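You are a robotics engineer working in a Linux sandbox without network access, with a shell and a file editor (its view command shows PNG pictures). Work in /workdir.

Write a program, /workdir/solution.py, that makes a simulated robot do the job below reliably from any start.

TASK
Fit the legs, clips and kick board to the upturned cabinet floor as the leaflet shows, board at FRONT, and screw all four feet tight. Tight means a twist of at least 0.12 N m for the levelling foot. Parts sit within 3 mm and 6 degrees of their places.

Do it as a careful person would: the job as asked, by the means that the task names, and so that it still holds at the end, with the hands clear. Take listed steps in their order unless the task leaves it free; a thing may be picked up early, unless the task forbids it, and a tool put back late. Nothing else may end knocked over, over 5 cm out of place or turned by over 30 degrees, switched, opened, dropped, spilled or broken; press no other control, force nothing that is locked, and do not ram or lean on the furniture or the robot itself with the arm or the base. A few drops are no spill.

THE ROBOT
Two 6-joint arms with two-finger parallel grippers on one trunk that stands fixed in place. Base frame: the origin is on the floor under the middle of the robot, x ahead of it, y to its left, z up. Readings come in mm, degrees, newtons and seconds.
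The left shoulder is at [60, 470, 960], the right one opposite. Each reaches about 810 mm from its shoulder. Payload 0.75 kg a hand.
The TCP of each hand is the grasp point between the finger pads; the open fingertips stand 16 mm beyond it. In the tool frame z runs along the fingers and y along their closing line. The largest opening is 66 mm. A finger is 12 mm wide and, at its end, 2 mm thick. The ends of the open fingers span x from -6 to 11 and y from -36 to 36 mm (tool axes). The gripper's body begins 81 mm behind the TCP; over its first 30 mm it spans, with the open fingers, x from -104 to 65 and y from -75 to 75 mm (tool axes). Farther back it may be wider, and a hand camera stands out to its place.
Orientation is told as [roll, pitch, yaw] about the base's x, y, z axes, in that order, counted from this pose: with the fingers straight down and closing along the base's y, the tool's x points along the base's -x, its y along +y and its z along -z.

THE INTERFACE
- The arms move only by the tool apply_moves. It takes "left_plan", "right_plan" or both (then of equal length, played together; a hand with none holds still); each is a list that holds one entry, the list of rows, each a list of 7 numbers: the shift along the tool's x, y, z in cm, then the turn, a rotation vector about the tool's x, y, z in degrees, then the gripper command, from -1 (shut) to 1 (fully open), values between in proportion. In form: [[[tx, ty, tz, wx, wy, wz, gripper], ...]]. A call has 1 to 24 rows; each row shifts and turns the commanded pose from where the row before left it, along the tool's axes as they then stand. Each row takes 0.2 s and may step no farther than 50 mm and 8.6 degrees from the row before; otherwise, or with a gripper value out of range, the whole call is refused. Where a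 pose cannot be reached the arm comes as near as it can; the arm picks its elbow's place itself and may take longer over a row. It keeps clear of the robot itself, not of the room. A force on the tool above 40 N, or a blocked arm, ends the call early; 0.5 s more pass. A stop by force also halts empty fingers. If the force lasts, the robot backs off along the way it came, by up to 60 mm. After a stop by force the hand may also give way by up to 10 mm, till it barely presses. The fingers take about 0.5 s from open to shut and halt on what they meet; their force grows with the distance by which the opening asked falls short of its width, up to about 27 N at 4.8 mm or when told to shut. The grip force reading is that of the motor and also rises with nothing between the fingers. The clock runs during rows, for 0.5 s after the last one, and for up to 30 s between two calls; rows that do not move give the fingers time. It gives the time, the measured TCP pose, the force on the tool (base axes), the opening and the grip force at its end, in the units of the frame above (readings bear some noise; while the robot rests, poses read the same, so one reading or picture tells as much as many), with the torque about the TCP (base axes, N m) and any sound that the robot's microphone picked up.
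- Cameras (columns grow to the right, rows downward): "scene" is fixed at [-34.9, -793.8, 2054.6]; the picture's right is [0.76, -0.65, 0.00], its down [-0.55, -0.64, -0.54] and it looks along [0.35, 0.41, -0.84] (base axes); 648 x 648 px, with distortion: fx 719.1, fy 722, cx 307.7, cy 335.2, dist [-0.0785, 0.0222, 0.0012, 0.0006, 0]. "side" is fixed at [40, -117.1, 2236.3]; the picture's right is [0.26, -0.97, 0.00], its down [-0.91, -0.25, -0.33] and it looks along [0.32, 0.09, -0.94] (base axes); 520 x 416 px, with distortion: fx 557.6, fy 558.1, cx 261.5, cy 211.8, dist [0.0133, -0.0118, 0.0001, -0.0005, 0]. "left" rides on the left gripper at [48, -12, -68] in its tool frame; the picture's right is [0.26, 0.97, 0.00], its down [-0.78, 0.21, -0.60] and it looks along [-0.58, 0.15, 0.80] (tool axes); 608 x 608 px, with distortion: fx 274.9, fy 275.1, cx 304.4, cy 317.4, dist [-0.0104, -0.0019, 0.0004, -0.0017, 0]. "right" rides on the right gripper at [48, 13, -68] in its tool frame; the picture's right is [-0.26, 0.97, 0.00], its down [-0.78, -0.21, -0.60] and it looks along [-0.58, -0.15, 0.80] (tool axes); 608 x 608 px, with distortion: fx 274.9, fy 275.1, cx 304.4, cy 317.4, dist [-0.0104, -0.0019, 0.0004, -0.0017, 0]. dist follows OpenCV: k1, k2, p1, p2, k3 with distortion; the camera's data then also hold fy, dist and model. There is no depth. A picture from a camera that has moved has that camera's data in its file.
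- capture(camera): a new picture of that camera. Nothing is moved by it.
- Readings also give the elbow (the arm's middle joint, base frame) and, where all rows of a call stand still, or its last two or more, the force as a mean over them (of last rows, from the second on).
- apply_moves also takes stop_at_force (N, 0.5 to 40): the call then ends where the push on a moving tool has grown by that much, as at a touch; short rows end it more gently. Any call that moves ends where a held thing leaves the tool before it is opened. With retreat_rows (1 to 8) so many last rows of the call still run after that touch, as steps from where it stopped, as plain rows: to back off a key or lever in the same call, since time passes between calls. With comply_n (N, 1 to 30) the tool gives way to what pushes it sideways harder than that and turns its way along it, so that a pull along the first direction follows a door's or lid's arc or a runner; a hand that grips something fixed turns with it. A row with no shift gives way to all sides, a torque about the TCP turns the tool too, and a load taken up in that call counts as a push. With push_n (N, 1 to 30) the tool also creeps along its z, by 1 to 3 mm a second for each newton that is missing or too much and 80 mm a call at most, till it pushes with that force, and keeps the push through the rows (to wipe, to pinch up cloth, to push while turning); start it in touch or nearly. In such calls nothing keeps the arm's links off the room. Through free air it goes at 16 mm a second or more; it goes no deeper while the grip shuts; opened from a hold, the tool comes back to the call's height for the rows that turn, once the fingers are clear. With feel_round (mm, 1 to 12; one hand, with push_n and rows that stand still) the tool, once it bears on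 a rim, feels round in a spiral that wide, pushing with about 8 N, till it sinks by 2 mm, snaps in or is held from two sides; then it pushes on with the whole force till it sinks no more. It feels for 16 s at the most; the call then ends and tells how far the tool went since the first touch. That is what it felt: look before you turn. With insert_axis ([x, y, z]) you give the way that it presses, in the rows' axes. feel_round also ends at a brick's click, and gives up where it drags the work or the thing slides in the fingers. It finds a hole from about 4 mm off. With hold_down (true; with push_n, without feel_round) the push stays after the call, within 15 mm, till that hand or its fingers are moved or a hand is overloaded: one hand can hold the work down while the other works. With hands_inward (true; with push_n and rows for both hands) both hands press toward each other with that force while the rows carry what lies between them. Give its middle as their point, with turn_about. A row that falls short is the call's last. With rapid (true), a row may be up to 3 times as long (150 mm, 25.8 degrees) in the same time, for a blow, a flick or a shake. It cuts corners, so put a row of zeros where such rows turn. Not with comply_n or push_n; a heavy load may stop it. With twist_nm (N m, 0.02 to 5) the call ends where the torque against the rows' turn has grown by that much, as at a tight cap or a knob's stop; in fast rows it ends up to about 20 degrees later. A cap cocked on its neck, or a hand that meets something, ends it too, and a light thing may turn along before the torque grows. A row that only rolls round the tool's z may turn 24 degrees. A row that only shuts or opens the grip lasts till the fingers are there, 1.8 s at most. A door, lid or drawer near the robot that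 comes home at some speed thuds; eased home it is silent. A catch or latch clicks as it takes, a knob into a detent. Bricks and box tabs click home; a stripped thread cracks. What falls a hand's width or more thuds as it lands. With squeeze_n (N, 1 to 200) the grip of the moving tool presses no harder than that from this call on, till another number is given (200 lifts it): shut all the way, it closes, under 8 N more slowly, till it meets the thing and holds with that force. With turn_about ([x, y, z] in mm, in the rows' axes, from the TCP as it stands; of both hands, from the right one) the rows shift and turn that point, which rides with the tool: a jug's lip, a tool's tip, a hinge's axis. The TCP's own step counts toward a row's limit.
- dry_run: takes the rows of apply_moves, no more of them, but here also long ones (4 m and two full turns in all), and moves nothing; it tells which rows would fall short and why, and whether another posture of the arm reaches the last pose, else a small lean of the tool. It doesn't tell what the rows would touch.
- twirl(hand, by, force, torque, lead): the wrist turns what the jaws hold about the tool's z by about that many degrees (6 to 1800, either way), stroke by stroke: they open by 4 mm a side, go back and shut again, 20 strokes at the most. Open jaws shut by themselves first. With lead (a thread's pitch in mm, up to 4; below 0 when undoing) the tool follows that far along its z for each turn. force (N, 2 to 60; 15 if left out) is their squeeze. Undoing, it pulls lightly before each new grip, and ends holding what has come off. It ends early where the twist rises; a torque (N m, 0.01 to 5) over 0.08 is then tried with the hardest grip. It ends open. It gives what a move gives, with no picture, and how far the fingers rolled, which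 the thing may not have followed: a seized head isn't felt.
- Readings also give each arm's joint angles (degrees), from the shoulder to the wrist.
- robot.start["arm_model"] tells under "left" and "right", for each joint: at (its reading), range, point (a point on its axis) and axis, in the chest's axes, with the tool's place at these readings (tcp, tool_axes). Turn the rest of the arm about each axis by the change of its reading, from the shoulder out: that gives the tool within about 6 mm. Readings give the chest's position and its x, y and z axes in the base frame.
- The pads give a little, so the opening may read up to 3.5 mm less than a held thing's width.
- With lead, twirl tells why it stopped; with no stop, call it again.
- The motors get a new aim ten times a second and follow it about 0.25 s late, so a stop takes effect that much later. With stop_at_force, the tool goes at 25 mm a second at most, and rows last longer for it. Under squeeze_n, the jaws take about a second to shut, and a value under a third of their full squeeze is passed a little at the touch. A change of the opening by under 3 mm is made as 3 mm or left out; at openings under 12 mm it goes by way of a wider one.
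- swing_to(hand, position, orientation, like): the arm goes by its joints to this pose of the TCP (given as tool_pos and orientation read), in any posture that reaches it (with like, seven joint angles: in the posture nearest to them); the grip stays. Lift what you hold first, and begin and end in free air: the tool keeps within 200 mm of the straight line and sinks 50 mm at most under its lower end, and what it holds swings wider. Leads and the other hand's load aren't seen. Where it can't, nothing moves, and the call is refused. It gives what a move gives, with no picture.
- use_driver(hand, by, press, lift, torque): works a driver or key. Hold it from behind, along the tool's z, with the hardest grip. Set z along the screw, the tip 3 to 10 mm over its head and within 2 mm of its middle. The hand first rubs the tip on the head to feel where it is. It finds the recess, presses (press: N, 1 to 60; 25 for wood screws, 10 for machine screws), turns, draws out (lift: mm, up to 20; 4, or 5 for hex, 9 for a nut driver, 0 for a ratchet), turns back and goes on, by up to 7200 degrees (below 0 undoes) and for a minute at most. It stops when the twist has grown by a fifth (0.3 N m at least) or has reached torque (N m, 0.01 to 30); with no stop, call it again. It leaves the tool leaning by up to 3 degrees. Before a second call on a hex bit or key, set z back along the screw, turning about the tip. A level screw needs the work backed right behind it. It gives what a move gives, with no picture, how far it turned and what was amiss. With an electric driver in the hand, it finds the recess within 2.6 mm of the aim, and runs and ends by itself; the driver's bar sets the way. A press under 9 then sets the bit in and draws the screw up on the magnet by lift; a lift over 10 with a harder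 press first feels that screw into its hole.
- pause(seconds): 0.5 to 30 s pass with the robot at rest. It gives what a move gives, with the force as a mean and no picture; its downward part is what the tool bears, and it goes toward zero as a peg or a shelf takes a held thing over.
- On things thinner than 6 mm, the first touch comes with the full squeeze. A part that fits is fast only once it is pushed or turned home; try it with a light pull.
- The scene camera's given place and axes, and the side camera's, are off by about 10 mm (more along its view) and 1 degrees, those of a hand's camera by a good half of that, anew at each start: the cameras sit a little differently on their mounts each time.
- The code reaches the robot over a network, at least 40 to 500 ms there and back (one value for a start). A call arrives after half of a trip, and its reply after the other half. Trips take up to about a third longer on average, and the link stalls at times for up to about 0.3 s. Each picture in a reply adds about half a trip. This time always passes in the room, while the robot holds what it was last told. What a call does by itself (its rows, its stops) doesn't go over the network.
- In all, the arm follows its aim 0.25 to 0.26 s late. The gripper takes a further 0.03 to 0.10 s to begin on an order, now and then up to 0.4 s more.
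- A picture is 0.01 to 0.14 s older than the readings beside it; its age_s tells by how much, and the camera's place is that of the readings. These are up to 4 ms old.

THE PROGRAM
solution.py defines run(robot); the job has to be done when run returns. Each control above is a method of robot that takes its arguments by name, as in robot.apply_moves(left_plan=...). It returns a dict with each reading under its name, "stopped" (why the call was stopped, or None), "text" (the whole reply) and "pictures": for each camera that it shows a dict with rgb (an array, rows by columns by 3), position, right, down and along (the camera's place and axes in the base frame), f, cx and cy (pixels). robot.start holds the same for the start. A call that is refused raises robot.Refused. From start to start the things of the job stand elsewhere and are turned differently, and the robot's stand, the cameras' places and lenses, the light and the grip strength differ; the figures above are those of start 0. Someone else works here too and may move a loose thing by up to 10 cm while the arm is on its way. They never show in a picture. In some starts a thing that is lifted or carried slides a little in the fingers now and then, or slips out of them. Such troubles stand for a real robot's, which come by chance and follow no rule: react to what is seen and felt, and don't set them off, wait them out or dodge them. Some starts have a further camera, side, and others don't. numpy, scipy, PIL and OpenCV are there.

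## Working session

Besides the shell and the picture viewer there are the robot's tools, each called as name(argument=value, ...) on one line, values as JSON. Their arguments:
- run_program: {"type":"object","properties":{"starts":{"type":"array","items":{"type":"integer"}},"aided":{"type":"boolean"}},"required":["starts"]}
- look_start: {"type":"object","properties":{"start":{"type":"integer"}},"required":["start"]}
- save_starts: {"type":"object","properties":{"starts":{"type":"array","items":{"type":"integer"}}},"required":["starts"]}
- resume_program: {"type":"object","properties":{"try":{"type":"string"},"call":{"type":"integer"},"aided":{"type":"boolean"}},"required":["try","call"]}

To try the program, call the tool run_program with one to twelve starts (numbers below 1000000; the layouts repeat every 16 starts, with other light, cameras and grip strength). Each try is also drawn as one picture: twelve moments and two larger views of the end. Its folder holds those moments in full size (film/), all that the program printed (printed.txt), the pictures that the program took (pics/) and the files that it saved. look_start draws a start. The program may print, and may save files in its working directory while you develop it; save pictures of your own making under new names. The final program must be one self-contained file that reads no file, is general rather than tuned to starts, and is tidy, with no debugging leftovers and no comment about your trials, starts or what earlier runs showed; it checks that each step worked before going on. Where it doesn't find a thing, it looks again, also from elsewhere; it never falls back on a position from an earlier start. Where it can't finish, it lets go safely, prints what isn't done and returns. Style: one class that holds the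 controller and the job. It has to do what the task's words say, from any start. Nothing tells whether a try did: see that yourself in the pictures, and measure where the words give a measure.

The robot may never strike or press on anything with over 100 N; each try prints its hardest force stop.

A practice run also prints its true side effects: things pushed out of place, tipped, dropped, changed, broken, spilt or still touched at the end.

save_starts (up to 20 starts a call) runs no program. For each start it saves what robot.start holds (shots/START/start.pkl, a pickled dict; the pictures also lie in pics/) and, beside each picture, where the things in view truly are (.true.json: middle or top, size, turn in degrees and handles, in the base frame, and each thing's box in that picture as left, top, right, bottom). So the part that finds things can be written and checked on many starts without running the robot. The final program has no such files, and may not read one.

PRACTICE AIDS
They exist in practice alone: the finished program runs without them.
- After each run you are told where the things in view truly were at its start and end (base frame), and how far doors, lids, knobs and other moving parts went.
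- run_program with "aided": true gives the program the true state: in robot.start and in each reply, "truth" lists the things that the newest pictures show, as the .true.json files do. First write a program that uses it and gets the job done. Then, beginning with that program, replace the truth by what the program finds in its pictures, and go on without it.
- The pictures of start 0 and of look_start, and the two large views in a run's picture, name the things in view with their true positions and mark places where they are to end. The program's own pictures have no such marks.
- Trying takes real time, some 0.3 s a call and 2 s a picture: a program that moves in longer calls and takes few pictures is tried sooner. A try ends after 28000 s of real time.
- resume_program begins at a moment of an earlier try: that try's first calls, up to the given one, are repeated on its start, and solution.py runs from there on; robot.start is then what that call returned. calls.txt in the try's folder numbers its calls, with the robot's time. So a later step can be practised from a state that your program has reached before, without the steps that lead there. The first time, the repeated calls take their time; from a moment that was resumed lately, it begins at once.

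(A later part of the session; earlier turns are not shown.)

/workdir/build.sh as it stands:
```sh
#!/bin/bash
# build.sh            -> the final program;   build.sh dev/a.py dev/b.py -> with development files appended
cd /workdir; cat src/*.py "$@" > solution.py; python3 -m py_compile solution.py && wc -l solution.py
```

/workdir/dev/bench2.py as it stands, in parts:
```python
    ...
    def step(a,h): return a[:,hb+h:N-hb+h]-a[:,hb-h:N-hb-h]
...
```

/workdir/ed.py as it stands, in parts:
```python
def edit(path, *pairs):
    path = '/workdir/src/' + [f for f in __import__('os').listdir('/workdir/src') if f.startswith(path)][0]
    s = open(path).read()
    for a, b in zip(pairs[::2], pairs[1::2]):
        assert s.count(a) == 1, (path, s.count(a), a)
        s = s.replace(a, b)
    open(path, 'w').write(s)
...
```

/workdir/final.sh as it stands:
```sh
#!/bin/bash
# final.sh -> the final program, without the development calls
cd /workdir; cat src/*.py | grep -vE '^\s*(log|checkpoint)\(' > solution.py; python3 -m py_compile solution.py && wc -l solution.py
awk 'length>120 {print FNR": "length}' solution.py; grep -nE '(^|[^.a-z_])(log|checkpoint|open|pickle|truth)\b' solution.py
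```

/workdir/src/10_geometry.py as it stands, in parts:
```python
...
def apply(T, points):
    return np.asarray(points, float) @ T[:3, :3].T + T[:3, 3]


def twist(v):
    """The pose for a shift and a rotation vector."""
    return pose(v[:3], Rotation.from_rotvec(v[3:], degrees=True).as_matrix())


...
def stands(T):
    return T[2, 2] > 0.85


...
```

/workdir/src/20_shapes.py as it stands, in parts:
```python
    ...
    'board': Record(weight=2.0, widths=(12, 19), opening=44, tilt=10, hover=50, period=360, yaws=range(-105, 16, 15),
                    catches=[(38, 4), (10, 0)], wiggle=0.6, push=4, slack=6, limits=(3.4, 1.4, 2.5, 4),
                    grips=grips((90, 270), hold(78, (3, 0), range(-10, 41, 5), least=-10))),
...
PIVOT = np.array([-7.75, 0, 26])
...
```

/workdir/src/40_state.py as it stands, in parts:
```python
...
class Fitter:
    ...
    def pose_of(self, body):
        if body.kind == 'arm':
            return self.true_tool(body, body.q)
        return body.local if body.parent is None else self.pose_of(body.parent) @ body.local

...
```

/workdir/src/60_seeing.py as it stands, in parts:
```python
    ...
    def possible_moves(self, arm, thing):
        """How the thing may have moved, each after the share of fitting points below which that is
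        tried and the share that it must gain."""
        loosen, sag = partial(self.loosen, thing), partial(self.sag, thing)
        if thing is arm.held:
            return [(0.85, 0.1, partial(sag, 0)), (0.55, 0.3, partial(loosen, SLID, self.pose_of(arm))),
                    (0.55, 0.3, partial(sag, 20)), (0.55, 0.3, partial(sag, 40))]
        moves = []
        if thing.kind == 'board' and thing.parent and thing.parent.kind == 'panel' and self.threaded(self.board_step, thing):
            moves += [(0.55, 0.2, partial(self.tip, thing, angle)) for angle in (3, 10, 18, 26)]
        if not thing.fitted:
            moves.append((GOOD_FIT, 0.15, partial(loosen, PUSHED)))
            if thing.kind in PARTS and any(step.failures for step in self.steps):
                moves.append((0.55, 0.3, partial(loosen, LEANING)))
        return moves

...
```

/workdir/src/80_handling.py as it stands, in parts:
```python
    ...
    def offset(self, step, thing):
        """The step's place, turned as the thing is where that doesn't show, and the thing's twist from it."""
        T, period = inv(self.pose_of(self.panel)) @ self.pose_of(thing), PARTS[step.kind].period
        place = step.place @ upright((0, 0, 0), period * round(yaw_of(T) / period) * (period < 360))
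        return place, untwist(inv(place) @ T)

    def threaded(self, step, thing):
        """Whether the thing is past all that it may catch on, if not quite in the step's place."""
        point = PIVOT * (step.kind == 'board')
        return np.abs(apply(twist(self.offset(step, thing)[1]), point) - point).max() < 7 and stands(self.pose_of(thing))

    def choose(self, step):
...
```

```bash
cd /workdir && cat > /tmp/e.py <<'EOF'
from ed import *
edit('60', """        if thing.kind == 'board' and thing.parent and thing.parent.kind == 'panel' and self.threaded(self.board_step, thing):
""", """        on_panel = thing.parent and thing.parent.kind == 'panel'
        if thing.kind == 'board' and on_panel and self.threaded(self.board_step, thing):
""")
edit('80', """        point = PIVOT * (step.kind == 'board')
        return np.abs(apply(twist(self.offset(step, thing)[1]), point) - point).max() < 7 and stands(self.pose_of(thing))
""", """        point, error = PIVOT * (step.kind == 'board'), twist(self.offset(step, thing)[1])
        return np.abs(apply(error, point) - point).max() < 7 and stands(self.pose_of(thing))
""")
edit('20', "limits=(3.4, 1.4, 2.5, 4)", "limits=(3.4, 1.6, 2.5, 4)")
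EOF
PYTHONPATH=/workdir python3 /tmp/e.py && ./final.sh; cat dev/truthlog.py; cat dev/s7.py; cat dev/s2.py; cat dev/s3.py; cat why.sh sum.sh; cat resume.txt
```

```text
2095 solution.py
358:    """Points that far outside the three-cornered window in the pad of each open finger."""
649:    """The hand camera's true pose on the tool, from the open fingers in its views.
1100:        """Moves along joint positions and rests at the last; the fingers open first."""

# ---- development: the true state of the front parts after each look
_look = Fitter.look
def look(self, arm, *a, **k):
    try: _look(self, arm, *a, **k)
    finally:
        if R.truth and self.board_step.thing or any(s.failures for s in self.steps):
            P = self.pose_of(self.panel); out = []
            for kind, T, tilt in true_things(R.truth or []):
                if kind in ('leg', 'clip', 'board') and (inv(P) @ T)[0, 3] < 0 and abs((inv(P) @ T)[1, 3]) < 150: out.append(f'{kind[0]}{"LR"[int((inv(P) @ T)[1, 3] < 0)]} z{T[2, 3] - 750:.0f} t{tilt}')
            log('      true', ' '.join(out), '| board', [untwist(inv(self.board_step.place) @ inv(P) @ self.pose_of(b)).round(1) for b in self.all_of('board')])
Fitter.look = look
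import re,sys,glob,numpy as np
for run in sorted(glob.glob('/workdir/runs/02[457]_start*')):
    try: lines=open(run+'/debug.txt').read().split('\n')
    except FileNotFoundError: continue
    k=-1; on=False; S={}
    for l in lines:
        if ' strokes ' in l: k+=1; on=True
        elif 'CHECKPOINT tight' in l or 'SETBACK' in l: on=False
        elif on and '  look' in l:
            m=re.search(r'bo\d+:(\S+)/(\d+)(\?*)',l)
            if m: S.setdefault(k,[]).append((float(m[1]),int(m[2]),len(m[3])))
    print(run[-9:],' | '.join(f"{k}: n{len(v)} min {min(x[0] for x in v):.2f} med {np.median([x[0] for x in v]):.2f} pts {np.median([x[1] for x in v]):.0f}{' DOUBT%d'%max(x[2] for x in v) if any(x[2] for x in v) else ''}" for k,v in S.items()))
import re,sys,glob,numpy as np,collections
G=collections.defaultdict(list)
for run in sorted(glob.glob('/workdir/runs/02[3457]_start*')):
    try: lines=open(run+'/debug.txt').read().split('\n')
    except FileNotFoundError: continue
    k=-1
    for l in lines:
        if ' strokes ' in l: w=l.split(); key=(int(float(w[7])),); k+=1
        elif '  stroke ' in l:
            m=re.match(r'.*stroke (\S+) \[ *(\S+) +(\S+) +(\S+) *\] (\S+)',l); G[key].append((float(m[3]),float(m[2]),run[-12:],l.split()[0]))
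for key in sorted(G):
    u=np.array([g[0] for g in G[key]]); print(key,len(u),'up pct',np.percentile(u,[1,10,50,90,99,100]).round(1),'>3: %d >4.5: %d'%((u>3).sum(),(u>4.5).sum()),[g[2]+g[3] for g in sorted(G[key])[-2:]])
import re,sys,glob,pickle,numpy as np
for run in sorted(glob.glob('/workdir/runs/02[3457]_start*')):
    try: L=pickle.load(open(run+'/log.pkl','rb')); lines=open(run+'/debug.txt').read().split('\n')
    except FileNotFoundError: continue
    if any('resumed' in l for l in lines): continue
    marks=[(int(l[1:l.index(']')]),l.split()[2:]) for l in lines if ' strokes ' in l]
    if len(marks)<3: continue
    out=[]
    for (n0,w),n1 in zip(marks[2:],[m[0] for m in marks[3:]]+[len(L)]):
        T=[(t['tilt'],t['centre']) for e in L[n0:n1] for t in e.get('reply',{}).get('truth') or [] if t['name']=='oak kick board']
        if T:
            c=np.array([t[1] for t in T]); out.append(f"{w[0][0]} tilt {w[5]} span {w[3]}: btilt {max(t[0] for t in T)} moved {np.abs(c-c[0]).max(0)}")
    if out: print(run[-12:],' | '.join(out))
#!/bin/bash
# why.sh RUNDIR... : setbacks, searches and stops
for d in "$@"; do echo "== $d $(tail -1 $d/printed.txt | cut -c1-100)"; grep -E 'SETBACK|!!|Traceback|Error|search' $d/debug.txt | cut -c1-140 | awk '{k=$0; sub(/^\[[0-9]+\] /,"",k); if(k==p){n++} else {if(n) print "   ...x" n+1; n=0; print}; p=k} END{if(n) print "   ...x" n+1}'; done
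#!/bin/bash
# sum.sh RUNDIR... : plans, drops and setbacks in short
for d in "$@"; do echo "== $d"; grep -E 'SETBACK|DROP|Traceback|Error|search|plan |CHECKPOINT [rf]|like inf|!!' $d/debug.txt | grep -v 'torque grew' | sed -E 's/ +/ /g; s/([0-9])\.[0-9]+/\1/g; s/ time [0-9]+//; s/ call [0-9]+//; s/CHECKPOINT/OK/' | cut -c1-${W:-120} | awk '{k=$0; sub(/^\[[0-9]+\] /,"",k); if(k==p){n++} else {if(n) printf " x%d", n+1; n=0; printf "\n%s", $0}; p=k} END{if(n) printf " x%d", n+1; print ""}'; done
/workdir/runs/020_start53/cp_0660_tight_front_right_foot.pkl
```

```bash
cd /workdir && cat dev/wrap.py dev/rec.py | head -120; df -h /workdir | tail -1; du -sh runs
```

```text
# ---- development: logging, checkpoints, drawings
import gzip
LOG = open('debug.txt', 'w'); R = None
def log(*a):
    print(f'[{R.n}]' if R else '', *[round(float(x), 2) if isinstance(x, (float, np.floating)) else x for x in a], file=LOG, flush=True)
exec(open('/workdir/dev/draw.py').read())
def state_of(f): return {k: v for k, v in f.__dict__.items() if k != 'robot'}
_study = Fitter.study; _capture = Fitter.capture
def capture(self, arm):
    v = _capture(self, arm); v.n = R.n; return v
def study(self, arm, view, search=()):
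    os.makedirs('st', exist_ok=True)
    with gzip.open(f'st/{view.n:04d}.pkl.gz', 'wb', 1) as o: pickle.dump((state_of(self), arm.side, view.read, view.opening, list(search)), o)
    t0 = time.process_time(); _study(self, arm, view, search)
    log('  look', view.n, arm.side, f'{time.process_time() - t0:.1f}s', ' '.join(f'{t.kind[:2]}{i}{"H" if t is arm.held else ""}:{t.share:.2f}/{t.points}{"?" * t.doubt}' for i, t in enumerate(self.things) if t.points or t.doubt))
    if arm.held: log('       in hand', untwist(arm.held.local))
    cv2.imwrite(f'st/fit_{view.n:04d}_0.jpg', drawn(self, arm, view, 1.5, str(view.n))[:800], [1, 88])
Fitter.study = study; Fitter.capture = capture
def checkpoint(f, name):
    name = name.replace(' ', '_')
    pickle.dump((R.n, state_of(f)), open(f'cp_{R.n:04d}_{name}.pkl', 'wb')); log('CHECKPOINT', name, 'call', R.n, 'time', f.reading['time'])
    R.save()
_assemble = Fitter.assemble
def assemble(self):
    try: _assemble(self)
    except Exception: log(traceback.format_exc()); raise
Fitter.assemble = assemble
def begin(robot):
    global R
    R = Recorder(robot)
    if robot.start['time'] > 0.5:
        f = Fitter.__new__(Fitter); R.n, d = pickle.load(open(open('/workdir/resume.txt').read().strip(), 'rb')); f.__dict__.update(d); f.robot = R; f.surveyed = True
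        log('resumed', f.reading['time'], robot.start['time'])
    else:
        f = Fitter(R)
    return f
def run(robot):
    f = begin(robot)
    try:
        f.work()
    except Exception:
        log(traceback.format_exc()); print(traceback.format_exc()[-600:])
    finally:
        R.save()
        print('calls', R.n, 'time', f.reading['time'], 'undone', [s.name for s in f.steps if not s.done], 'failures', sum(s.failures for s in f.steps))


# ======================================================================== development only
import pickle, time, traceback, sys, os
np.set_printoptions(precision=2, suppress=True, linewidth=200)


class Recorder:
    """Passes calls on to the robot and keeps the replies (without pixels)."""
    def __init__(s, robot):
        s.r = robot; s.Refused = robot.Refused; s.start = robot.start; s.n = 0
        s.log = [dict(name='start', args={}, reply=s.strip(robot.start))]
        s.truth = robot.start.get('truth')
    def strip(s, r):
        r = dict(r); r['pictures'] = {c: {k: v for k, v in p.items() if k != 'rgb'} for c, p in r.get('pictures', {}).items()}
        return r
    def __getattr__(s, name):
        def call(**k):
            s.n += 1
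            try: r = getattr(s.r, name)(**k)
            except s.Refused as e:
                log('!! refused', name, e); s.log.append(dict(name=name, args=k, refused=str(e))); raise
            s.log.append(dict(name=name, args=k, reply=s.strip(r)))
            if r.get('truth'): s.truth = r['truth']
            if r.get('stopped'): log('!! stopped:', r['stopped'])
            for key in r:
                if 'reach' in key or 'sound' in key or 'heard' in key: log('!!', key, r[key])
            return r
        return call
    def save(s): pickle.dump(s.log, open('log.pkl', 'wb'))
/dev/vda        252G   15G   67G  19% /
13G	runs
```

```bash
cd /workdir && rm -rf src_bak_033 && cp -r src src_bak_033 && ./build.sh dev/rec.py dev/wrap.py dev/truthlog.py
```

```text
2204 solution.py
```

run_program(starts=[1001,1002,1004,1005,1006,1009,1011,1013,1014,1015,1016,1025], aided=true)

```text
start 1001: the program ran to its end; ended at 1740 s after 720 calls; force stops 8, the hardest at 40 N; side effects: none; picture: runs/033_start1001/film.png
truly, at the start (base frame, mm): cabinet floor panel middle [564.0, -10.0, 769.0], turned -82.0 degrees; cabinet leg middle [374.0, -103.0, 793.0], turned -80.0 degrees; cabinet leg middle [370.0, -196.0, 793.0], turned -85.0 degrees; cabinet leg middle [466.0, -225.0, 793.0], turned -97.0 degrees; cabinet leg middle [450.0, -316.0, 793.0], turned -81.0 degrees; kick board clip middle [500.0, 294.0, 757.0], turned -89.0 degrees; kick board clip middle [632.0, 309.0, 757.0], turned -99.0 degrees; oak kick board middle [509.0, 214.0, 804.0], turned 178.0 degrees; levelling foot middle [553.0, -218.0, 768.0], turned -96.0 degrees; levelling foot middle [589.0, -289.0, 768.0], turned -89.0 degrees; levelling foot middle [648.0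, -221.0, 768.0], turned -89.0 degrees; levelling foot middle [675.0, -316.0, 768.0], turned -72.0 degrees; board rest middle [509.0, 220.0, 763.0], turned 178.0 degrees
truly, at the end (base frame, mm): cabinet floor panel middle [563.0, -10.0, 769.0], turned -82.0 degrees; cabinet leg middle [635.0, 106.0, 815.0], turned -83.0 degrees; cabinet leg middle [665.0, -101.0, 815.0], turned -81.0 degrees; cabinet leg middle [521.0, -122.0, 815.0], turned -81.0 degrees; cabinet leg middle [491.0, 86.0, 815.0], turned -81.0 degrees; kick board clip middle [480.0, 83.0, 799.0], turned -80.0 degrees; kick board clip middle [509.0, -125.0, 799.0], turned -79.0 degrees; oak kick board middle [460.0, -27.0, 814.0], turned -82.0 degrees; levelling foot middle [491.0, 86.0, 850.0], turned -107.0 degrees; levelling foot middle [665.0, -101.0, 850.0], turned -110.0 degrees; levelling foot middle [521.0, -122.0, 850.0], turned -83.0 degrees; levelling foot middle [635.0, 106.0, 850.0], turned -72.0 degrees; bearing ring middle [430.0, 425.0, 754.0], turned -90.0 degrees; bearing ring middle [430.0, 510.0, 754.0], turned -90.0 degrees; faucet cartridge middle [518.0, 510.0, 782.0], turned -90.0 degrees; cartridge nut middle [520.0, 425.0, 759.0], turned -90.0 degrees
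All parts are in place and all feet are tight.
calls 720 time 1739.8 undone [] failures 0

start 1002: the program ran to its end; ended at 1872 s after 743 calls; force stops 0; side effects: none; picture: runs/033_start1002/film.png
truly, at the start (base frame, mm): cabinet floor panel middle [538.0, 47.0, 769.0], turned -87.0 degrees; cabinet leg middle [372.0, -175.0, 793.0], turned -85.0 degrees; cabinet leg middle [420.0, -250.0, 793.0], turned -95.0 degrees; cabinet leg middle [435.0, -176.0, 793.0], turned -89.0 degrees; cabinet leg middle [513.0, -153.0, 793.0], turned -84.0 degrees; kick board clip middle [388.0, 358.0, 757.0], turned -82.0 degrees; kick board clip middle [514.0, 345.0, 757.0], turned -77.0 degrees; oak kick board middle [497.0, 251.0, 804.0], turned -179.0 degrees; levelling foot middle [580.0, -149.0, 768.0], turned -86.0 degrees; levelling foot middle [584.0, -264.0, 768.0], turned -102.0 degrees; levelling foot middle [710.0, -157.0, 768.0], turned -83.0 degrees; levelling foot middle [663.0, -235.0, 768.0], turned -96.0 degrees; board rest middle [497.0, 257.0, 763.0], turned -179.0 degrees
truly, at the end (base frame, mm): cabinet floor panel middle [535.0, 44.0, 769.0], turned -88.0 degrees; cabinet leg middle [620.0, 152.0, 815.0], turned 2.0 degrees; cabinet leg middle [627.0, -58.0, 815.0], turned -88.0 degrees; cabinet leg middle [473.0, 147.0, 815.0], turned 2.0 degrees; cabinet leg middle [481.0, -63.0, 815.0], turned -88.0 degrees; kick board clip middle [461.0, 147.0, 799.0], turned -89.0 degrees; kick board clip middle [470.0, -63.0, 799.0], turned -89.0 degrees; oak kick board middle [430.0, 41.0, 814.0], turned -88.0 degrees; levelling foot middle [473.0, 147.0, 850.0], turned -111.0 degrees; levelling foot middle [619.0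, 152.0, 850.0], turned -127.0 degrees; levelling foot middle [481.0, -63.0, 850.0], turned -105.0 degrees; levelling foot middle [627.0, -58.0, 850.0], turned -101.0 degrees; bearing ring middle [430.0, 475.0, 754.0], turned -90.0 degrees; bearing ring middle [430.0, 560.0, 754.0], turned -90.0 degrees; cartridge nut middle [520.0, 475.0, 759.0], turned -90.0 degrees; faucet cartridge middle [518.0, 560.0, 782.0], turned -90.0 degrees
Setback with the front board: the front board does not sit right.
All parts are in place and all feet are tight.
calls 743 time 1871.7 undone [] failures 1

start 1004: the program ran to its end; ended at 1016 s after 390 calls; force stops 0; side effects: none; picture: runs/033_start1004/film.png
truly, at the start (base frame, mm): cabinet floor panel middle [537.0, -12.0, 769.0], turned -96.0 degrees; cabinet leg middle [393.0, -227.0, 793.0], turned -88.0 degrees; cabinet leg middle [410.0, -300.0, 793.0], turned -107.0 degrees; cabinet leg middle [507.0, -220.0, 793.0], turned -93.0 degrees; cabinet leg middle [488.0, -299.0, 793.0], turned -106.0 degrees; kick board clip middle [444.0, 298.0, 757.0], turned -76.0 degrees; kick board clip middle [629.0, 334.0, 757.0], turned -118.0 degrees; oak kick board middle [528.0, 196.0, 804.0], turned 177.0 degrees; levelling foot middle [597.0, -223.0, 768.0], turned -89.0 degrees; levelling foot middle [593.0, -322.0, 768.0], turned -92.0 degrees; levelling foot middle [671.0, -217.0, 768.0], turned -85.0 degrees; levelling foot middle [668.0, -313.0, 768.0], turned -111.0 degrees; board rest middle [528.0, 203.0, 763.0], turned 177.0 degrees
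truly, at the end (base frame, mm): cabinet floor panel middle [490.0, -2.0, 773.0], turned -67.0 degrees; cabinet leg middle [529.0, 128.0, 822.0], turned 23.0 degrees; cabinet leg middle [612.0, -64.0, 817.0], turned -67.0 degrees; cabinet leg middle [395.0, 70.0, 821.0], turned -67.0 degrees; cabinet leg middle [479.0, -122.0, 816.0], turned -67.0 degrees; kick board clip middle [469.0, -126.0, 800.0], turned -67.0 degrees; kick board clip middle [629.0, 334.0, 757.0], turned -118.0 degrees; oak kick board middle [528.0, 196.0, 804.0], turned 177.0 degrees; levelling foot middle [597.0, -223.0, 768.0], turned -89.0 degrees; levelling foot middle [593.0, -322.0, 768.0], turned -92.0 degrees; levelling foot middle [671.0, -217.0, 768.0], turned -85.0 degrees; levelling foot middle [668.0, -313.0, 768.0], turned -111.0 degrees; bearing ring middle [430.0, 425.0, 754.0], turned -90.0 degrees; bearing ring middle [430.0, 510.0, 754.0], turned -90.0 degrees; faucet cartridge middle [518.0, 510.0, 782.0], turned -90.0 degrees; cartridge nut middle [520.0, 425.0, 759.0], turned -90.0 degrees
Setback with the rear right leg: a leg does not come down.
Setback with the rear right leg: the panel is not where it was.
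Setback with the rear right leg: the panel is not where it was.
Setback with the front right clip: the front right clip does not sit right.
Setback with the front left clip: no clip can be brought to its place.
Setback with the front left clip: no clip can be brought to its place.
Setback with the front left clip: no clip can be brought to its place.
Setback with the front left clip: no clip can be brought to its place.
Setback with the front left clip: no clip can be brought to its place.
Setback with the front left clip: no clip can be brought to its place.
Setback with the front left clip: no clip can be brought to its place.
Setback with the front left clip: no clip can be brought to its place.
Setback with the front left clip: no clip can be brought to its place.
Gave up: too many setbacks with the front left clip.
Not done: front left clip, front board, rear left foot, rear right foot, front left foot, front right foot.
calls 390 time 1015.5 undone ['front left clip', 'front board', 'rear left foot', 'rear right foot', 'front left foot', 'front right foot'] failures 13

start 1005: the program ran to its end; ended at 2247 s after 857 calls; force stops 0; side effects: none; picture: runs/033_start1005/film.png
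truly, at the start (base frame, mm): cabinet floor panel middle [514.0, -11.0, 769.0], turned -93.0 degrees; cabinet leg middle [414.0, -215.0, 793.0], turned -61.0 degrees; cabinet leg middle [415.0, -318.0, 793.0], turned -85.0 degrees; cabinet leg middle [511.0, -211.0, 793.0], turned -85.0 degrees; cabinet leg middle [499.0, -329.0, 793.0], turned -85.0 degrees; kick board clip middle [449.0, 323.0, 757.0], turned -68.0 degrees; kick board clip middle [605.0, 306.0, 757.0], turned -107.0 degrees; oak kick board middle [571.0, 218.0, 804.0], turned -178.0 degrees; levelling foot middle [582.0, -219.0, 768.0], turned -92.0 degrees; levelling foot middle [587.0, -295.0, 768.0], turned -99.0 degrees; levelling foot middle [669.0, -221.0, 768.0], turned -89.0 degrees; levelling foot middle [744.0, -282.0, 768.0], turned -70.0 degrees; board rest middle [571.0, 224.0, 763.0], turned -178.0 degrees; bearing ring middle [430.0, 425.0, 754.0], turned -90.0 degrees
truly, at the end (base frame, mm): cabinet floor panel middle [514.0, -12.0, 769.0], turned -93.0 degrees; cabinet leg middle [607.0, 89.0, 815.0], turned -3.0 degrees; cabinet leg middle [461.0, 96.0, 815.0], turned -93.0 degrees; cabinet leg middle [597.0, -121.0, 815.0], turned -93.0 degrees; cabinet leg middle [451.0, -114.0, 815.0], turned -2.0 degrees; kick board clip middle [449.0, 97.0, 799.0], turned -92.0 degrees; kick board clip middle [440.0, -114.0, 799.0], turned -90.0 degrees; oak kick board middle [410.0, -7.0, 814.0], turned -92.0 degrees; levelling foot middle [597.0, -121.0, 850.0], turned -86.0 degrees; levelling foot middle [607.0, 89.0, 850.0], turned -85.0 degrees; levelling foot middle [461.0, 96.0, 850.0], turned -87.0 degrees; levelling foot middle [451.0, -114.0, 850.0], turned -64.0 degrees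; bearing ring middle [430.0, 425.0, 754.0], turned -90.0 degrees; bearing ring middle [430.0, 510.0, 754.0], turned -90.0 degrees; faucet cartridge middle [518.0, 510.0, 782.0], turned -90.0 degrees; cartridge nut middle [520.0, 425.0, 759.0], turned -90.0 degrees
Setback with the rear left leg: a leg does not go in.
Setback with the front left clip: the front left clip does not sit right.
Setback with the front board: the front board does not sit right.
Setback with the front board: the front board does not sit right.
All parts are in place and all feet are tight.
calls 857 time 2246.8 undone [] failures 4

start 1006: the program ran to its end; ended at 3067 s after 1082 calls; force stops 1, the hardest at 40 N; side effects: none; picture: runs/033_start1006/film.png
truly, at the start (base frame, mm): cabinet floor panel middle [591.0, -64.0, 769.0], turned -86.0 degrees; cabinet leg middle [445.0, -265.0, 793.0], turned -84.0 degrees; cabinet leg middle [426.0, -331.0, 793.0], turned -99.0 degrees; cabinet leg middle [550.0, -268.0, 793.0], turned -89.0 degrees; cabinet leg middle [503.0, -340.0, 793.0], turned -108.0 degrees; kick board clip middle [488.0, 273.0, 757.0], turned -78.0 degrees; kick board clip middle [590.0, 287.0, 757.0], turned -87.0 degrees; oak kick board middle [572.0, 153.0, 804.0], turned 167.0 degrees; levelling foot middle [639.0, -276.0, 768.0], turned -99.0 degrees; levelling foot middle [637.0, -375.0, 768.0], turned -90.0 degrees; levelling foot middle [734.0, -265.0, 768.0], turned -80.0 degrees; levelling foot middle [726.0, -347.0, 768.0], turned -73.0 degrees; board rest middle [574.0, 159.0, 763.0], turned 167.0 degrees; bearing ring middle [480.0, 375.0, 754.0], turned -90.0 degrees; cartridge nut middle [570.0, 375.0, 759.0],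 turned -90.0 degrees; bearing ring middle [480.0, 460.0, 754.0], turned -90.0 degrees
truly, at the end (base frame, mm): cabinet floor panel middle [587.0, -68.0, 769.0], turned -87.0 degrees; cabinet leg middle [681.0, -168.0, 815.0], turned -87.0 degrees; cabinet leg middle [669.0, 42.0, 815.0], turned -87.0 degrees; cabinet leg middle [535.0, -176.0, 815.0], turned -87.0 degrees; cabinet leg middle [524.0, 34.0, 815.0], turned -87.0 degrees; kick board clip middle [512.0, 33.0, 799.0], turned -88.0 degrees; kick board clip middle [524.0, -175.0, 799.0], turned -93.0 degrees; oak kick board middle [422.0, -78.0, 775.0], turned -89.0 degrees; levelling foot middle [681.0, -168.0, 850.0], turned -114.0 degrees; levelling foot middle [669.0, 42.0, 850.0], turned -85.0 degrees; levelling foot middle [535.0, -176.0, 850.0], turned -95.0 degrees; levelling foot middle [524.0, 34.0, 850.0], turned -40.0 degrees; bearing ring middle [480.0, 460.0, 754.0], turned -90.0 degrees; bearing ring middle [480.0, 375.0, 754.0], turned -90.0 degrees; faucet cartridge middle [568.0, 460.0, 782.0], turned -90.0 degrees; cartridge nut middle [570.0, 375.0, 759.0], turned -90.0 degrees
Setback with the front board: the front board does not sit right.
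Setback with the front board: the front board does not sit right.
Setback with the front board: the front board does not sit right.
Setback with the front board: the front board does not sit right.
Setback with the front board: the front board does not sit right.
Gave up: 'board'.
Not done: front board.
calls 1082 time 3066.3 undone ['front board'] failures 6

start 1009: the program ran to its end; ended at 2207 s after 936 calls; force stops 0; side effects: none; picture: runs/033_start1009/film.png
truly, at the start (base frame, mm): cabinet floor panel middle [577.0, 83.0, 769.0], turned -91.0 degrees; cabinet leg middle [384.0, -78.0, 793.0], turned -64.0 degrees; cabinet leg middle [376.0, -183.0, 793.0], turned -107.0 degrees; cabinet leg middle [491.0, -125.0, 793.0], turned -78.0 degrees; cabinet leg middle [478.0, -217.0, 793.0], turned -98.0 degrees; kick board clip middle [427.0, 428.0, 757.0], turned -63.0 degrees; kick board clip middle [619.0, 372.0, 757.0], turned -78.0 degrees; oak kick board middle [520.0, 282.0, 804.0], turned -179.0 degrees; levelling foot middle [590.0, -122.0, 768.0], turned -86.0 degrees; levelling foot middle [575.0, -215.0, 768.0], turned -91.0 degrees; levelling foot middle [674.0, -110.0, 768.0], turned -85.0 degrees; levelling foot middle [685.0, -197.0, 768.0], turned -91.0 degrees; board rest middle [520.0, 289.0, 763.0], turned -179.0 degrees
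truly, at the end (base frame, mm): cabinet floor panel middle [577.0, 83.0, 769.0], turned -91.0 degrees; cabinet leg middle [667.0, 186.0, 815.0], turned -1.0 degrees; cabinet leg middle [664.0, -23.0, 815.0], turned -92.0 degrees; cabinet leg middle [521.0, 188.0, 815.0], turned 0.0 degrees; cabinet leg middle [518.0, -22.0, 815.0], turned -91.0 degrees; kick board clip middle [509.0, 188.0, 799.0], turned -89.0 degrees; kick board clip middle [506.0, -22.0, 799.0], turned -90.0 degrees; oak kick board middle [472.0, 83.0, 814.0], turned -91.0 degrees; levelling foot middle [664.0, -23.0, 850.0], turned -107.0 degrees; levelling foot middle [667.0, 186.0, 850.0], turned -92.0 degrees; levelling foot middle [518.0, -22.0, 850.0], turned -98.0 degrees; levelling foot middle [521.0, 188.0, 850.0], turned -98.0 degrees; bearing ring middle [430.0, 525.0, 754.0], turned -90.0 degrees; bearing ring middle [430.0, 610.0, 754.0], turned -90.0 degrees; cartridge nut middle [520.0, 525.0, 759.0], turned -90.0 degrees; faucet cartridge middle [518.0, 610.0, 782.0], turned -90.0 degrees
All parts are in place and all feet are tight.
calls 936 time 2206.9 undone [] failures 0

start 1011: the program ran to its end; ended at 2292 s after 919 calls; force stops 0; side effects: none; picture: runs/033_start1011/film.png
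truly, at the start (base frame, mm): cabinet floor panel middle [567.0, 49.0, 769.0], turned -88.0 degrees; cabinet leg middle [386.0, -143.0, 793.0], turned -56.0 degrees; cabinet leg middle [381.0, -237.0, 793.0], turned -82.0 degrees; cabinet leg middle [465.0, -161.0, 793.0], turned -108.0 degrees; cabinet leg middle [476.0, -265.0, 793.0], turned -87.0 degrees; kick board clip middle [472.0, 397.0, 757.0], turned -65.0 degrees; kick board clip middle [602.0, 375.0, 757.0], turned -91.0 degrees; oak kick board middle [494.0, 253.0, 804.0], turned -173.0 degrees; levelling foot middle [560.0, -162.0, 768.0], turned -75.0 degrees; levelling foot middle [566.0, -266.0, 768.0], turned -81.0 degrees; levelling foot middle [656.0, -176.0, 768.0], turned -92.0 degrees; levelling foot middle [700.0, -262.0, 768.0], turned -77.0 degrees; board rest middle [493.0, 260.0, 763.0], turned -173.0 degrees; bearing ring middle [430.0, 475.0, 754.0], turned -90.0 degrees
truly, at the end (base frame, mm): cabinet floor panel middle [567.0, 49.0, 769.0], turned -88.0 degrees; cabinet leg middle [652.0, 156.0, 815.0], turned 2.0 degrees; cabinet leg middle [657.0, -54.0, 815.0], turned 1.0 degrees; cabinet leg middle [506.0, 152.0, 815.0], turned 1.0 degrees; cabinet leg middle [511.0, -58.0, 815.0], turned -89.0 degrees; kick board clip middle [494.0, 152.0, 799.0], turned -87.0 degrees; kick board clip middle [500.0, -58.0, 799.0], turned -88.0 degrees; oak kick board middle [463.0, 46.0, 814.0], turned -89.0 degrees; levelling foot middle [657.0, -54.0, 850.0], turned -94.0 degrees; levelling foot middle [652.0, 156.0, 850.0], turned -59.0 degrees; levelling foot middle [506.0, 152.0, 850.0], turned -92.0 degrees; levelling foot middle [511.0, -58.0, 850.0], turned -67.0 degrees;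 bearing ring middle [430.0, 475.0, 754.0], turned -90.0 degrees; bearing ring middle [430.0, 560.0, 754.0], turned -90.0 degrees; cartridge nut middle [520.0, 475.0, 759.0], turned -90.0 degrees; faucet cartridge middle [518.0, 560.0, 782.0], turned -90.0 degrees
Setback with the front left clip: the hand is held up.
Setback with the front board: the front board does not sit right.
All parts are in place and all feet are tight.
calls 919 time 2291.8 undone [] failures 3

start 1013: the program ran to its end; ended at 1748 s after 692 calls; force stops 0; side effects: none; picture: runs/033_start1013/film.png
truly, at the start (base frame, mm): cabinet floor panel middle [540.0, 33.0, 769.0], turned -85.0 degrees; cabinet leg middle [384.0, -166.0, 793.0], turned -113.0 degrees; cabinet leg middle [396.0, -256.0, 793.0], turned -75.0 degrees; cabinet leg middle [467.0, -170.0, 793.0], turned -87.0 degrees; cabinet leg middle [469.0, -263.0, 793.0], turned -98.0 degrees; kick board clip middle [471.0, 380.0, 757.0], turned -117.0 degrees; kick board clip middle [613.0, 385.0, 757.0], turned -114.0 degrees; oak kick board middle [557.0, 268.0, 804.0], turned -179.0 degrees; levelling foot middle [597.0, -181.0, 768.0], turned -87.0 degrees; levelling foot middle [542.0, -254.0, 768.0], turned -88.0 degrees; levelling foot middle [674.0, -170.0, 768.0], turned -105.0 degrees; levelling foot middle [617.0, -253.0, 768.0], turned -99.0 degrees; board rest middle [557.0, 275.0, 763.0], turned -179.0 degrees
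truly, at the end (base frame, mm): cabinet floor panel middle [539.0, 32.0, 769.0], turned -86.0 degrees; cabinet leg middle [618.0, 144.0, 815.0], turned -85.0 degrees; cabinet leg middle [635.0, -65.0, 815.0], turned -86.0 degrees; cabinet leg middle [473.0, 132.0, 815.0], turned 4.0 degrees; cabinet leg middle [489.0, -77.0, 815.0], turned -85.0 degrees; kick board clip middle [461.0, 131.0, 799.0], turned -84.0 degrees; kick board clip middle [478.0, -78.0, 799.0], turned -84.0 degrees; oak kick board middle [434.0, 24.0, 814.0], turned -85.0 degrees; levelling foot middle [473.0, 132.0, 850.0], turned -83.0 degrees; levelling foot middle [618.0, 144.0, 850.0], turned -102.0 degrees; levelling foot middle [489.0, -77.0, 850.0], turned -101.0 degrees; levelling foot middle [635.0, -65.0, 850.0], turned -117.0 degrees; bearing ring middle [430.0, 475.0, 754.0], turned -90.0 degrees; bearing ring middle [430.0, 560.0, 754.0], turned -90.0 degrees; cartridge nut middle [520.0, 475.0, 759.0], turned -90.0 degrees; faucet cartridge middle [518.0, 560.0, 782.0], turned -90.0 degrees
Setback with the front left clip: the front left clip does not sit right.
All parts are in place and all feet are tight.
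calls 692 time 1747.8 undone [] failures 1

start 1014: the program ran to its end; ended at 1966 s after 715 calls; force stops 0; side effects: none; picture: runs/033_start1014/film.png
truly, at the start (base frame, mm): cabinet floor panel middle [534.0, -12.0, 769.0], turned -85.0 degrees; cabinet leg middle [430.0, -206.0, 793.0], turned -95.0 degrees; cabinet leg middle [425.0, -311.0, 793.0], turned -90.0 degrees; cabinet leg middle [492.0, -224.0, 793.0], turned -89.0 degrees; cabinet leg middle [495.0, -318.0, 793.0], turned -111.0 degrees; kick board clip middle [436.0, 315.0, 757.0], turned -117.0 degrees; kick board clip middle [539.0, 318.0, 757.0], turned -56.0 degrees; oak kick board middle [495.0, 190.0, 804.0], turned -177.0 degrees; levelling foot middle [562.0, -211.0, 768.0], turned -88.0 degrees; levelling foot middle [582.0, -307.0, 768.0], turned -121.0 degrees; levelling foot middle [639.0, -219.0, 768.0], turned -87.0 degrees; levelling foot middle [696.0, -324.0, 768.0], turned -92.0 degrees; board rest middle [495.0, 197.0, 763.0], turned -177.0 degrees; bearing ring middle [430.0, 425.0, 754.0], turned -90.0 degrees; cartridge nut middle [520.0, 425.0, 759.0], turned -90.0 degrees
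truly, at the end (base frame, mm): cabinet floor panel middle [532.0, -13.0, 769.0], turned -86.0 degrees; cabinet leg middle [611.0, 98.0, 815.0], turned 3.0 degrees; cabinet leg middle [628.0, -111.0, 815.0], turned -86.0 degrees; cabinet leg middle [482.0, -122.0, 815.0], turned -85.0 degrees; cabinet leg middle [466.0, 87.0, 815.0], turned -86.0 degrees; kick board clip middle [453.0, 86.0, 799.0], turned -87.0 degrees; kick board clip middle [471.0, -123.0, 799.0], turned -87.0 degrees; oak kick board middle [427.0, -20.0, 814.0], turned -85.0 degrees; levelling foot middle [466.0, 87.0, 850.0], turned -81.0 degrees; levelling foot middle [611.0, 98.0, 850.0], turned -147.0 degrees; levelling foot middle [482.0, -122.0, 850.0], turned -83.0 degrees; levelling foot middle [628.0, -111.0, 850.0], turned -68.0 degrees; bearing ring middle [430.0, 425.0, 754.0], turned -90.0 degrees; bearing ring middle [430.0, 510.0, 754.0], turned -90.0 degrees; faucet cartridge middle [518.0, 510.0, 782.0], turned -90.0 degrees; cartridge nut middle [520.0, 425.0, 759.0], turned -90.0 degrees
All parts are in place and all feet are tight.
calls 715 time 1966.0 undone [] failures 0

start 1015: the program ran to its end; ended at 2051 s after 770 calls; force stops 2, the hardest at 40 N; side effects: none; picture: runs/033_start1015/film.png
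truly, at the start (base frame, mm): cabinet floor panel middle [560.0, -6.0, 769.0], turned -82.0 degrees; cabinet leg middle [412.0, -215.0, 793.0], turned -96.0 degrees; cabinet leg middle [414.0, -285.0, 793.0], turned -103.0 degrees; cabinet leg middle [491.0, -208.0, 793.0], turned -96.0 degrees; cabinet leg middle [502.0, -299.0, 793.0], turned -81.0 degrees; kick board clip middle [464.0, 299.0, 757.0], turned -75.0 degrees; kick board clip middle [559.0, 318.0, 757.0], turned -119.0 degrees; oak kick board middle [526.0, 202.0, 804.0], turned 175.0 degrees; levelling foot middle [596.0, -220.0, 768.0], turned -85.0 degrees; levelling foot middle [589.0, -306.0, 768.0], turned -92.0 degrees; levelling foot middle [693.0, -226.0, 768.0], turned -92.0 degrees; levelling foot middle [690.0, -296.0, 768.0], turned -92.0 degrees; board rest middle [527.0, 208.0, 763.0], turned 175.0 degrees; bearing ring middle [430.0, 425.0, 754.0], turned -90.0 degrees; cartridge nut middle [520.0, 425.0, 759.0], turned -90.0 degrees; bearing ring middle [430.0, 510.0, 754.0], turned -90.0 degrees
truly, at the end (base frame, mm): cabinet floor panel middle [559.0, -8.0, 769.0], turned -83.0 degrees; cabinet leg middle [660.0, -101.0, 815.0], turned -83.0 degrees; cabinet leg middle [633.0, 108.0, 815.0], turned -84.0 degrees; cabinet leg middle [515.0, -119.0, 815.0], turned -82.0 degrees; cabinet leg middle [488.0, 89.0, 815.0], turned -83.0 degrees; kick board clip middle [478.0, 87.0, 799.0], turned -81.0 degrees; kick board clip middle [503.0, -121.0, 799.0], turned -81.0 degrees; oak kick board middle [457.0, -22.0, 814.0], turned -83.0 degrees; levelling foot middle [660.0, -101.0, 850.0], turned -107.0 degrees; levelling foot middle [633.0, 108.0, 850.0], turned -107.0 degrees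; levelling foot middle [515.0, -119.0, 850.0], turned -85.0 degrees; levelling foot middle [488.0, 89.0, 850.0], turned -86.0 degrees; bearing ring middle [430.0, 425.0, 754.0], turned -90.0 degrees; bearing ring middle [430.0, 510.0, 754.0], turned -90.0 degrees; faucet cartridge middle [518.0, 510.0, 782.0], turned -90.0 degrees; cartridge nut middle [520.0, 425.0, 759.0], turned -90.0 degrees
All parts are in place and all feet are tight.
calls 770 time 2050.4 undone [] failures 0

start 1016: the program ran to its end; ended at 2019 s after 722 calls; force stops 0; side effects: none; picture: runs/033_start1016/film.png
truly, at the start (base frame, mm): cabinet floor panel middle [559.0, 4.0, 769.0], turned -94.0 degrees; cabinet leg middle [429.0, -200.0, 793.0], turned -93.0 degrees; cabinet leg middle [405.0, -283.0, 793.0], turned -88.0 degrees; cabinet leg middle [500.0, -217.0, 793.0], turned -83.0 degrees; cabinet leg middle [500.0, -320.0, 793.0], turned -94.0 degrees; kick board clip middle [415.0, 302.0, 757.0], turned -76.0 degrees; kick board clip middle [572.0, 323.0, 757.0], turned -120.0 degrees; oak kick board middle [516.0, 209.0, 804.0], turned 177.0 degrees; levelling foot middle [591.0, -204.0, 768.0], turned -101.0 degrees; levelling foot middle [591.0, -297.0, 768.0], turned -97.0 degrees; levelling foot middle [665.0, -215.0, 768.0], turned -90.0 degrees; levelling foot middle [775.0, -283.0, 768.0], turned -117.0 degrees; board rest middle [516.0, 216.0, 763.0], turned 177.0 degrees
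truly, at the end (base frame, mm): cabinet floor panel middle [558.0, 3.0, 769.0], turned -95.0 degrees; cabinet leg middle [491.0, -97.0, 815.0], turned -94.0 degrees; cabinet leg middle [637.0, -109.0, 815.0], turned -95.0 degrees; cabinet leg middle [509.0, 112.0, 815.0], turned -94.0 degrees; cabinet leg middle [654.0, 100.0, 815.0], turned -95.0 degrees; kick board clip middle [498.0, 113.0, 799.0], turned -93.0 degrees; kick board clip middle [480.0, -97.0, 799.0], turned -93.0 degrees; oak kick board middle [455.0, 10.0, 814.0], turned -95.0 degrees; levelling foot middle [637.0, -109.0, 850.0], turned -75.0 degrees; levelling foot middle [654.0, 100.0, 850.0], turned -103.0 degrees; levelling foot middle [509.0, 112.0, 850.0], turned -84.0 degrees; levelling foot middle [491.0, -97.0, 850.0], turned -116.0 degrees; bearing ring middle [430.0, 425.0, 754.0], turned -90.0 degrees; bearing ring middle [430.0, 510.0, 754.0], turned -90.0 degrees; faucet cartridge middle [518.0, 510.0, 782.0], turned -90.0 degrees; cartridge nut middle [520.0, 425.0, 759.0], turned -90.0 degrees
All parts are in place and all feet are tight.
calls 722 time 2019.3 undone [] failures 0

start 1025: the program ran to its end; ended at 2219 s after 822 calls; force stops 0; side effects: none; picture: runs/033_start1025/film.png
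truly, at the start (base frame, mm): cabinet floor panel middle [577.0, 83.0, 769.0], turned -91.0 degrees; cabinet leg middle [384.0, -78.0, 793.0], turned -64.0 degrees; cabinet leg middle [376.0, -183.0, 793.0], turned -107.0 degrees; cabinet leg middle [491.0, -125.0, 793.0], turned -78.0 degrees; cabinet leg middle [478.0, -217.0, 793.0], turned -98.0 degrees; kick board clip middle [427.0, 428.0, 757.0], turned -63.0 degrees; kick board clip middle [619.0, 372.0, 757.0], turned -78.0 degrees; oak kick board middle [520.0, 282.0, 804.0], turned -179.0 degrees; levelling foot middle [590.0, -122.0, 768.0], turned -86.0 degrees; levelling foot middle [575.0, -215.0, 768.0], turned -91.0 degrees; levelling foot middle [674.0, -110.0, 768.0], turned -85.0 degrees; levelling foot middle [685.0, -197.0, 768.0], turned -91.0 degrees; board rest middle [520.0, 289.0, 763.0], turned -179.0 degrees
truly, at the end (base frame, mm): cabinet floor panel middle [578.0, 82.0, 769.0], turned -91.0 degrees; cabinet leg middle [668.0, 185.0, 815.0], turned -1.0 degrees; cabinet leg middle [522.0, 188.0, 815.0], turned -1.0 degrees; cabinet leg middle [519.0, -22.0, 815.0], turned -91.0 degrees; cabinet leg middle [664.0, -24.0, 815.0], turned 180.0 degrees; kick board clip middle [510.0, 188.0, 799.0], turned -90.0 degrees; kick board clip middle [508.0, -22.0, 799.0], turned -89.0 degrees; oak kick board middle [475.0, 83.0, 814.0], turned -90.0 degrees; levelling foot middle [664.0, -24.0, 850.0], turned -109.0 degrees; levelling foot middle [668.0, 185.0, 850.0], turned -98.0 degrees; levelling foot middle [519.0, -22.0, 850.0], turned -86.0 degrees; levelling foot middle [522.0, 188.0, 850.0], turned -91.0 degrees; bearing ring middle [430.0, 525.0, 754.0], turned -90.0 degrees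; bearing ring middle [430.0, 610.0, 754.0], turned -90.0 degrees; cartridge nut middle [520.0, 525.0, 759.0], turned -90.0 degrees; faucet cartridge middle [518.0, 610.0, 782.0], turned -90.0 degrees
All parts are in place and all feet are tight.
calls 822 time 2219.0 undone [] failures 0
```

```bash
cd /workdir; ./why.sh runs/033_start1004 runs/033_start1006; tail -30 runs/033_start1006/debug.txt | cut -c1-200
```

```text
== runs/033_start1004 calls 390 time 1015.5 undone ['front left clip', 'front board', 'rear left foot', 'rear right foot',
[152] SETBACK a leg does not come down
[154] SETBACK the panel is not where it was
[155] search ['panel', 'leg']
[184] SETBACK the panel is not where it was
[185] search ['panel']
[200] search ['leg']
[355] SETBACK the front right clip does not sit right
[371] SETBACK no clip can be brought to its place
   ...x9
[387] Traceback (most recent call last):
== runs/033_start1006 calls 1082 time 3066.3 undone ['front board'] failures 6
[24] search ['board', 'leg', 'foot']
   ...x2
[28] search ['board', 'foot']
   ...x3
[35] search ['foot']
   ...x4
[365] SETBACK the front board does not sit right
   ...x3
[516] !! stopped: stopped in row 6 (left hand): the force on the tool passed its limit at 40 N (the readings are from after the stop); the c
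[647] !! stopped: stopped in row 3 (left hand): the torque grew by the amount asked; the commanded pose is now the measured one
   ...x2
[791] !! stopped: stopped in row 13 (right hand): the torque grew by the amount asked; the commanded pose is now the measured one
[807] !! stopped: stopped in row 3 (right hand): the torque grew by the amount asked; the commanded pose is now the measured one
[906] !! stopped: stopped in row 3 (left hand): the torque grew by the amount asked; the commanded pose is now the measured one
   ...x2
[997] !! stopped: stopped in row 10 (right hand): the torque grew by the amount asked; the commanded pose is now the measured one
[1003] !! stopped: stopped in row 3 (right hand): the torque grew by the amount asked; the commanded pose is now the measured one
[1035] SETBACK the front board does not sit right
   ...x2
[1076] search ['board']
[1079] Traceback (most recent call last):
KeyError: 'board'
         ~~~~~~~~~^^^^^^
  File "solution.py", line 2092, in assemble
    self.do(step)
    ~~~~~~~^^^^^^
  File "solution.py", line 2076, in do
    self.put_in(step)
    ~~~~~~~~~~~^^^^^^
  File "solution.py", line 1954, in put_in
    arm, place = self.fetch(step)
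                 ~~~~~~~~~~^^^^^^
  File "solution.py", line 1872, in fetch
    thing, plan = self.choose(step)
                  ~~~~~~~~~~~^^^^^^
  File "solution.py", line 1863, in choose
    for thing in sorted(loose, key=rank):
                 ~~~~~~^^^^^^^^^^^^^^^^^
  File "solution.py", line 1856, in rank
    here, there = self.family_costs(thing, T), self.family_costs(thing, goal)
                  ~~~~~~~~~~~~~~~~~^^^^^^^^^^
  File "solution.py", line 1541, in family_costs
    costs = np.array([self.grip_costs(arm, thing, T, rough) for arm in self.arms])
                      ~~~~~~~~~~~~~~~^^^^^^^^^^^^^^^^^^^^^^
  File "solution.py", line 1527, in grip_costs
    part, own = PARTS[thing.kind], self.grips_of(thing)
                                   ~~~~~~~~~~~~~^^^^^^^
  File "solution.py", line 1523, in grips_of
    return (PARTS if stands(self.pose_of(thing)) else FALLEN)[thing.kind].grips
           ~~~~~~~~~~~~~~~~~~~~~~~~~~~~~~~~~~~~~~~~~~~~~~~~~~^^^^^^^^^^^^
KeyError: 'board'
```

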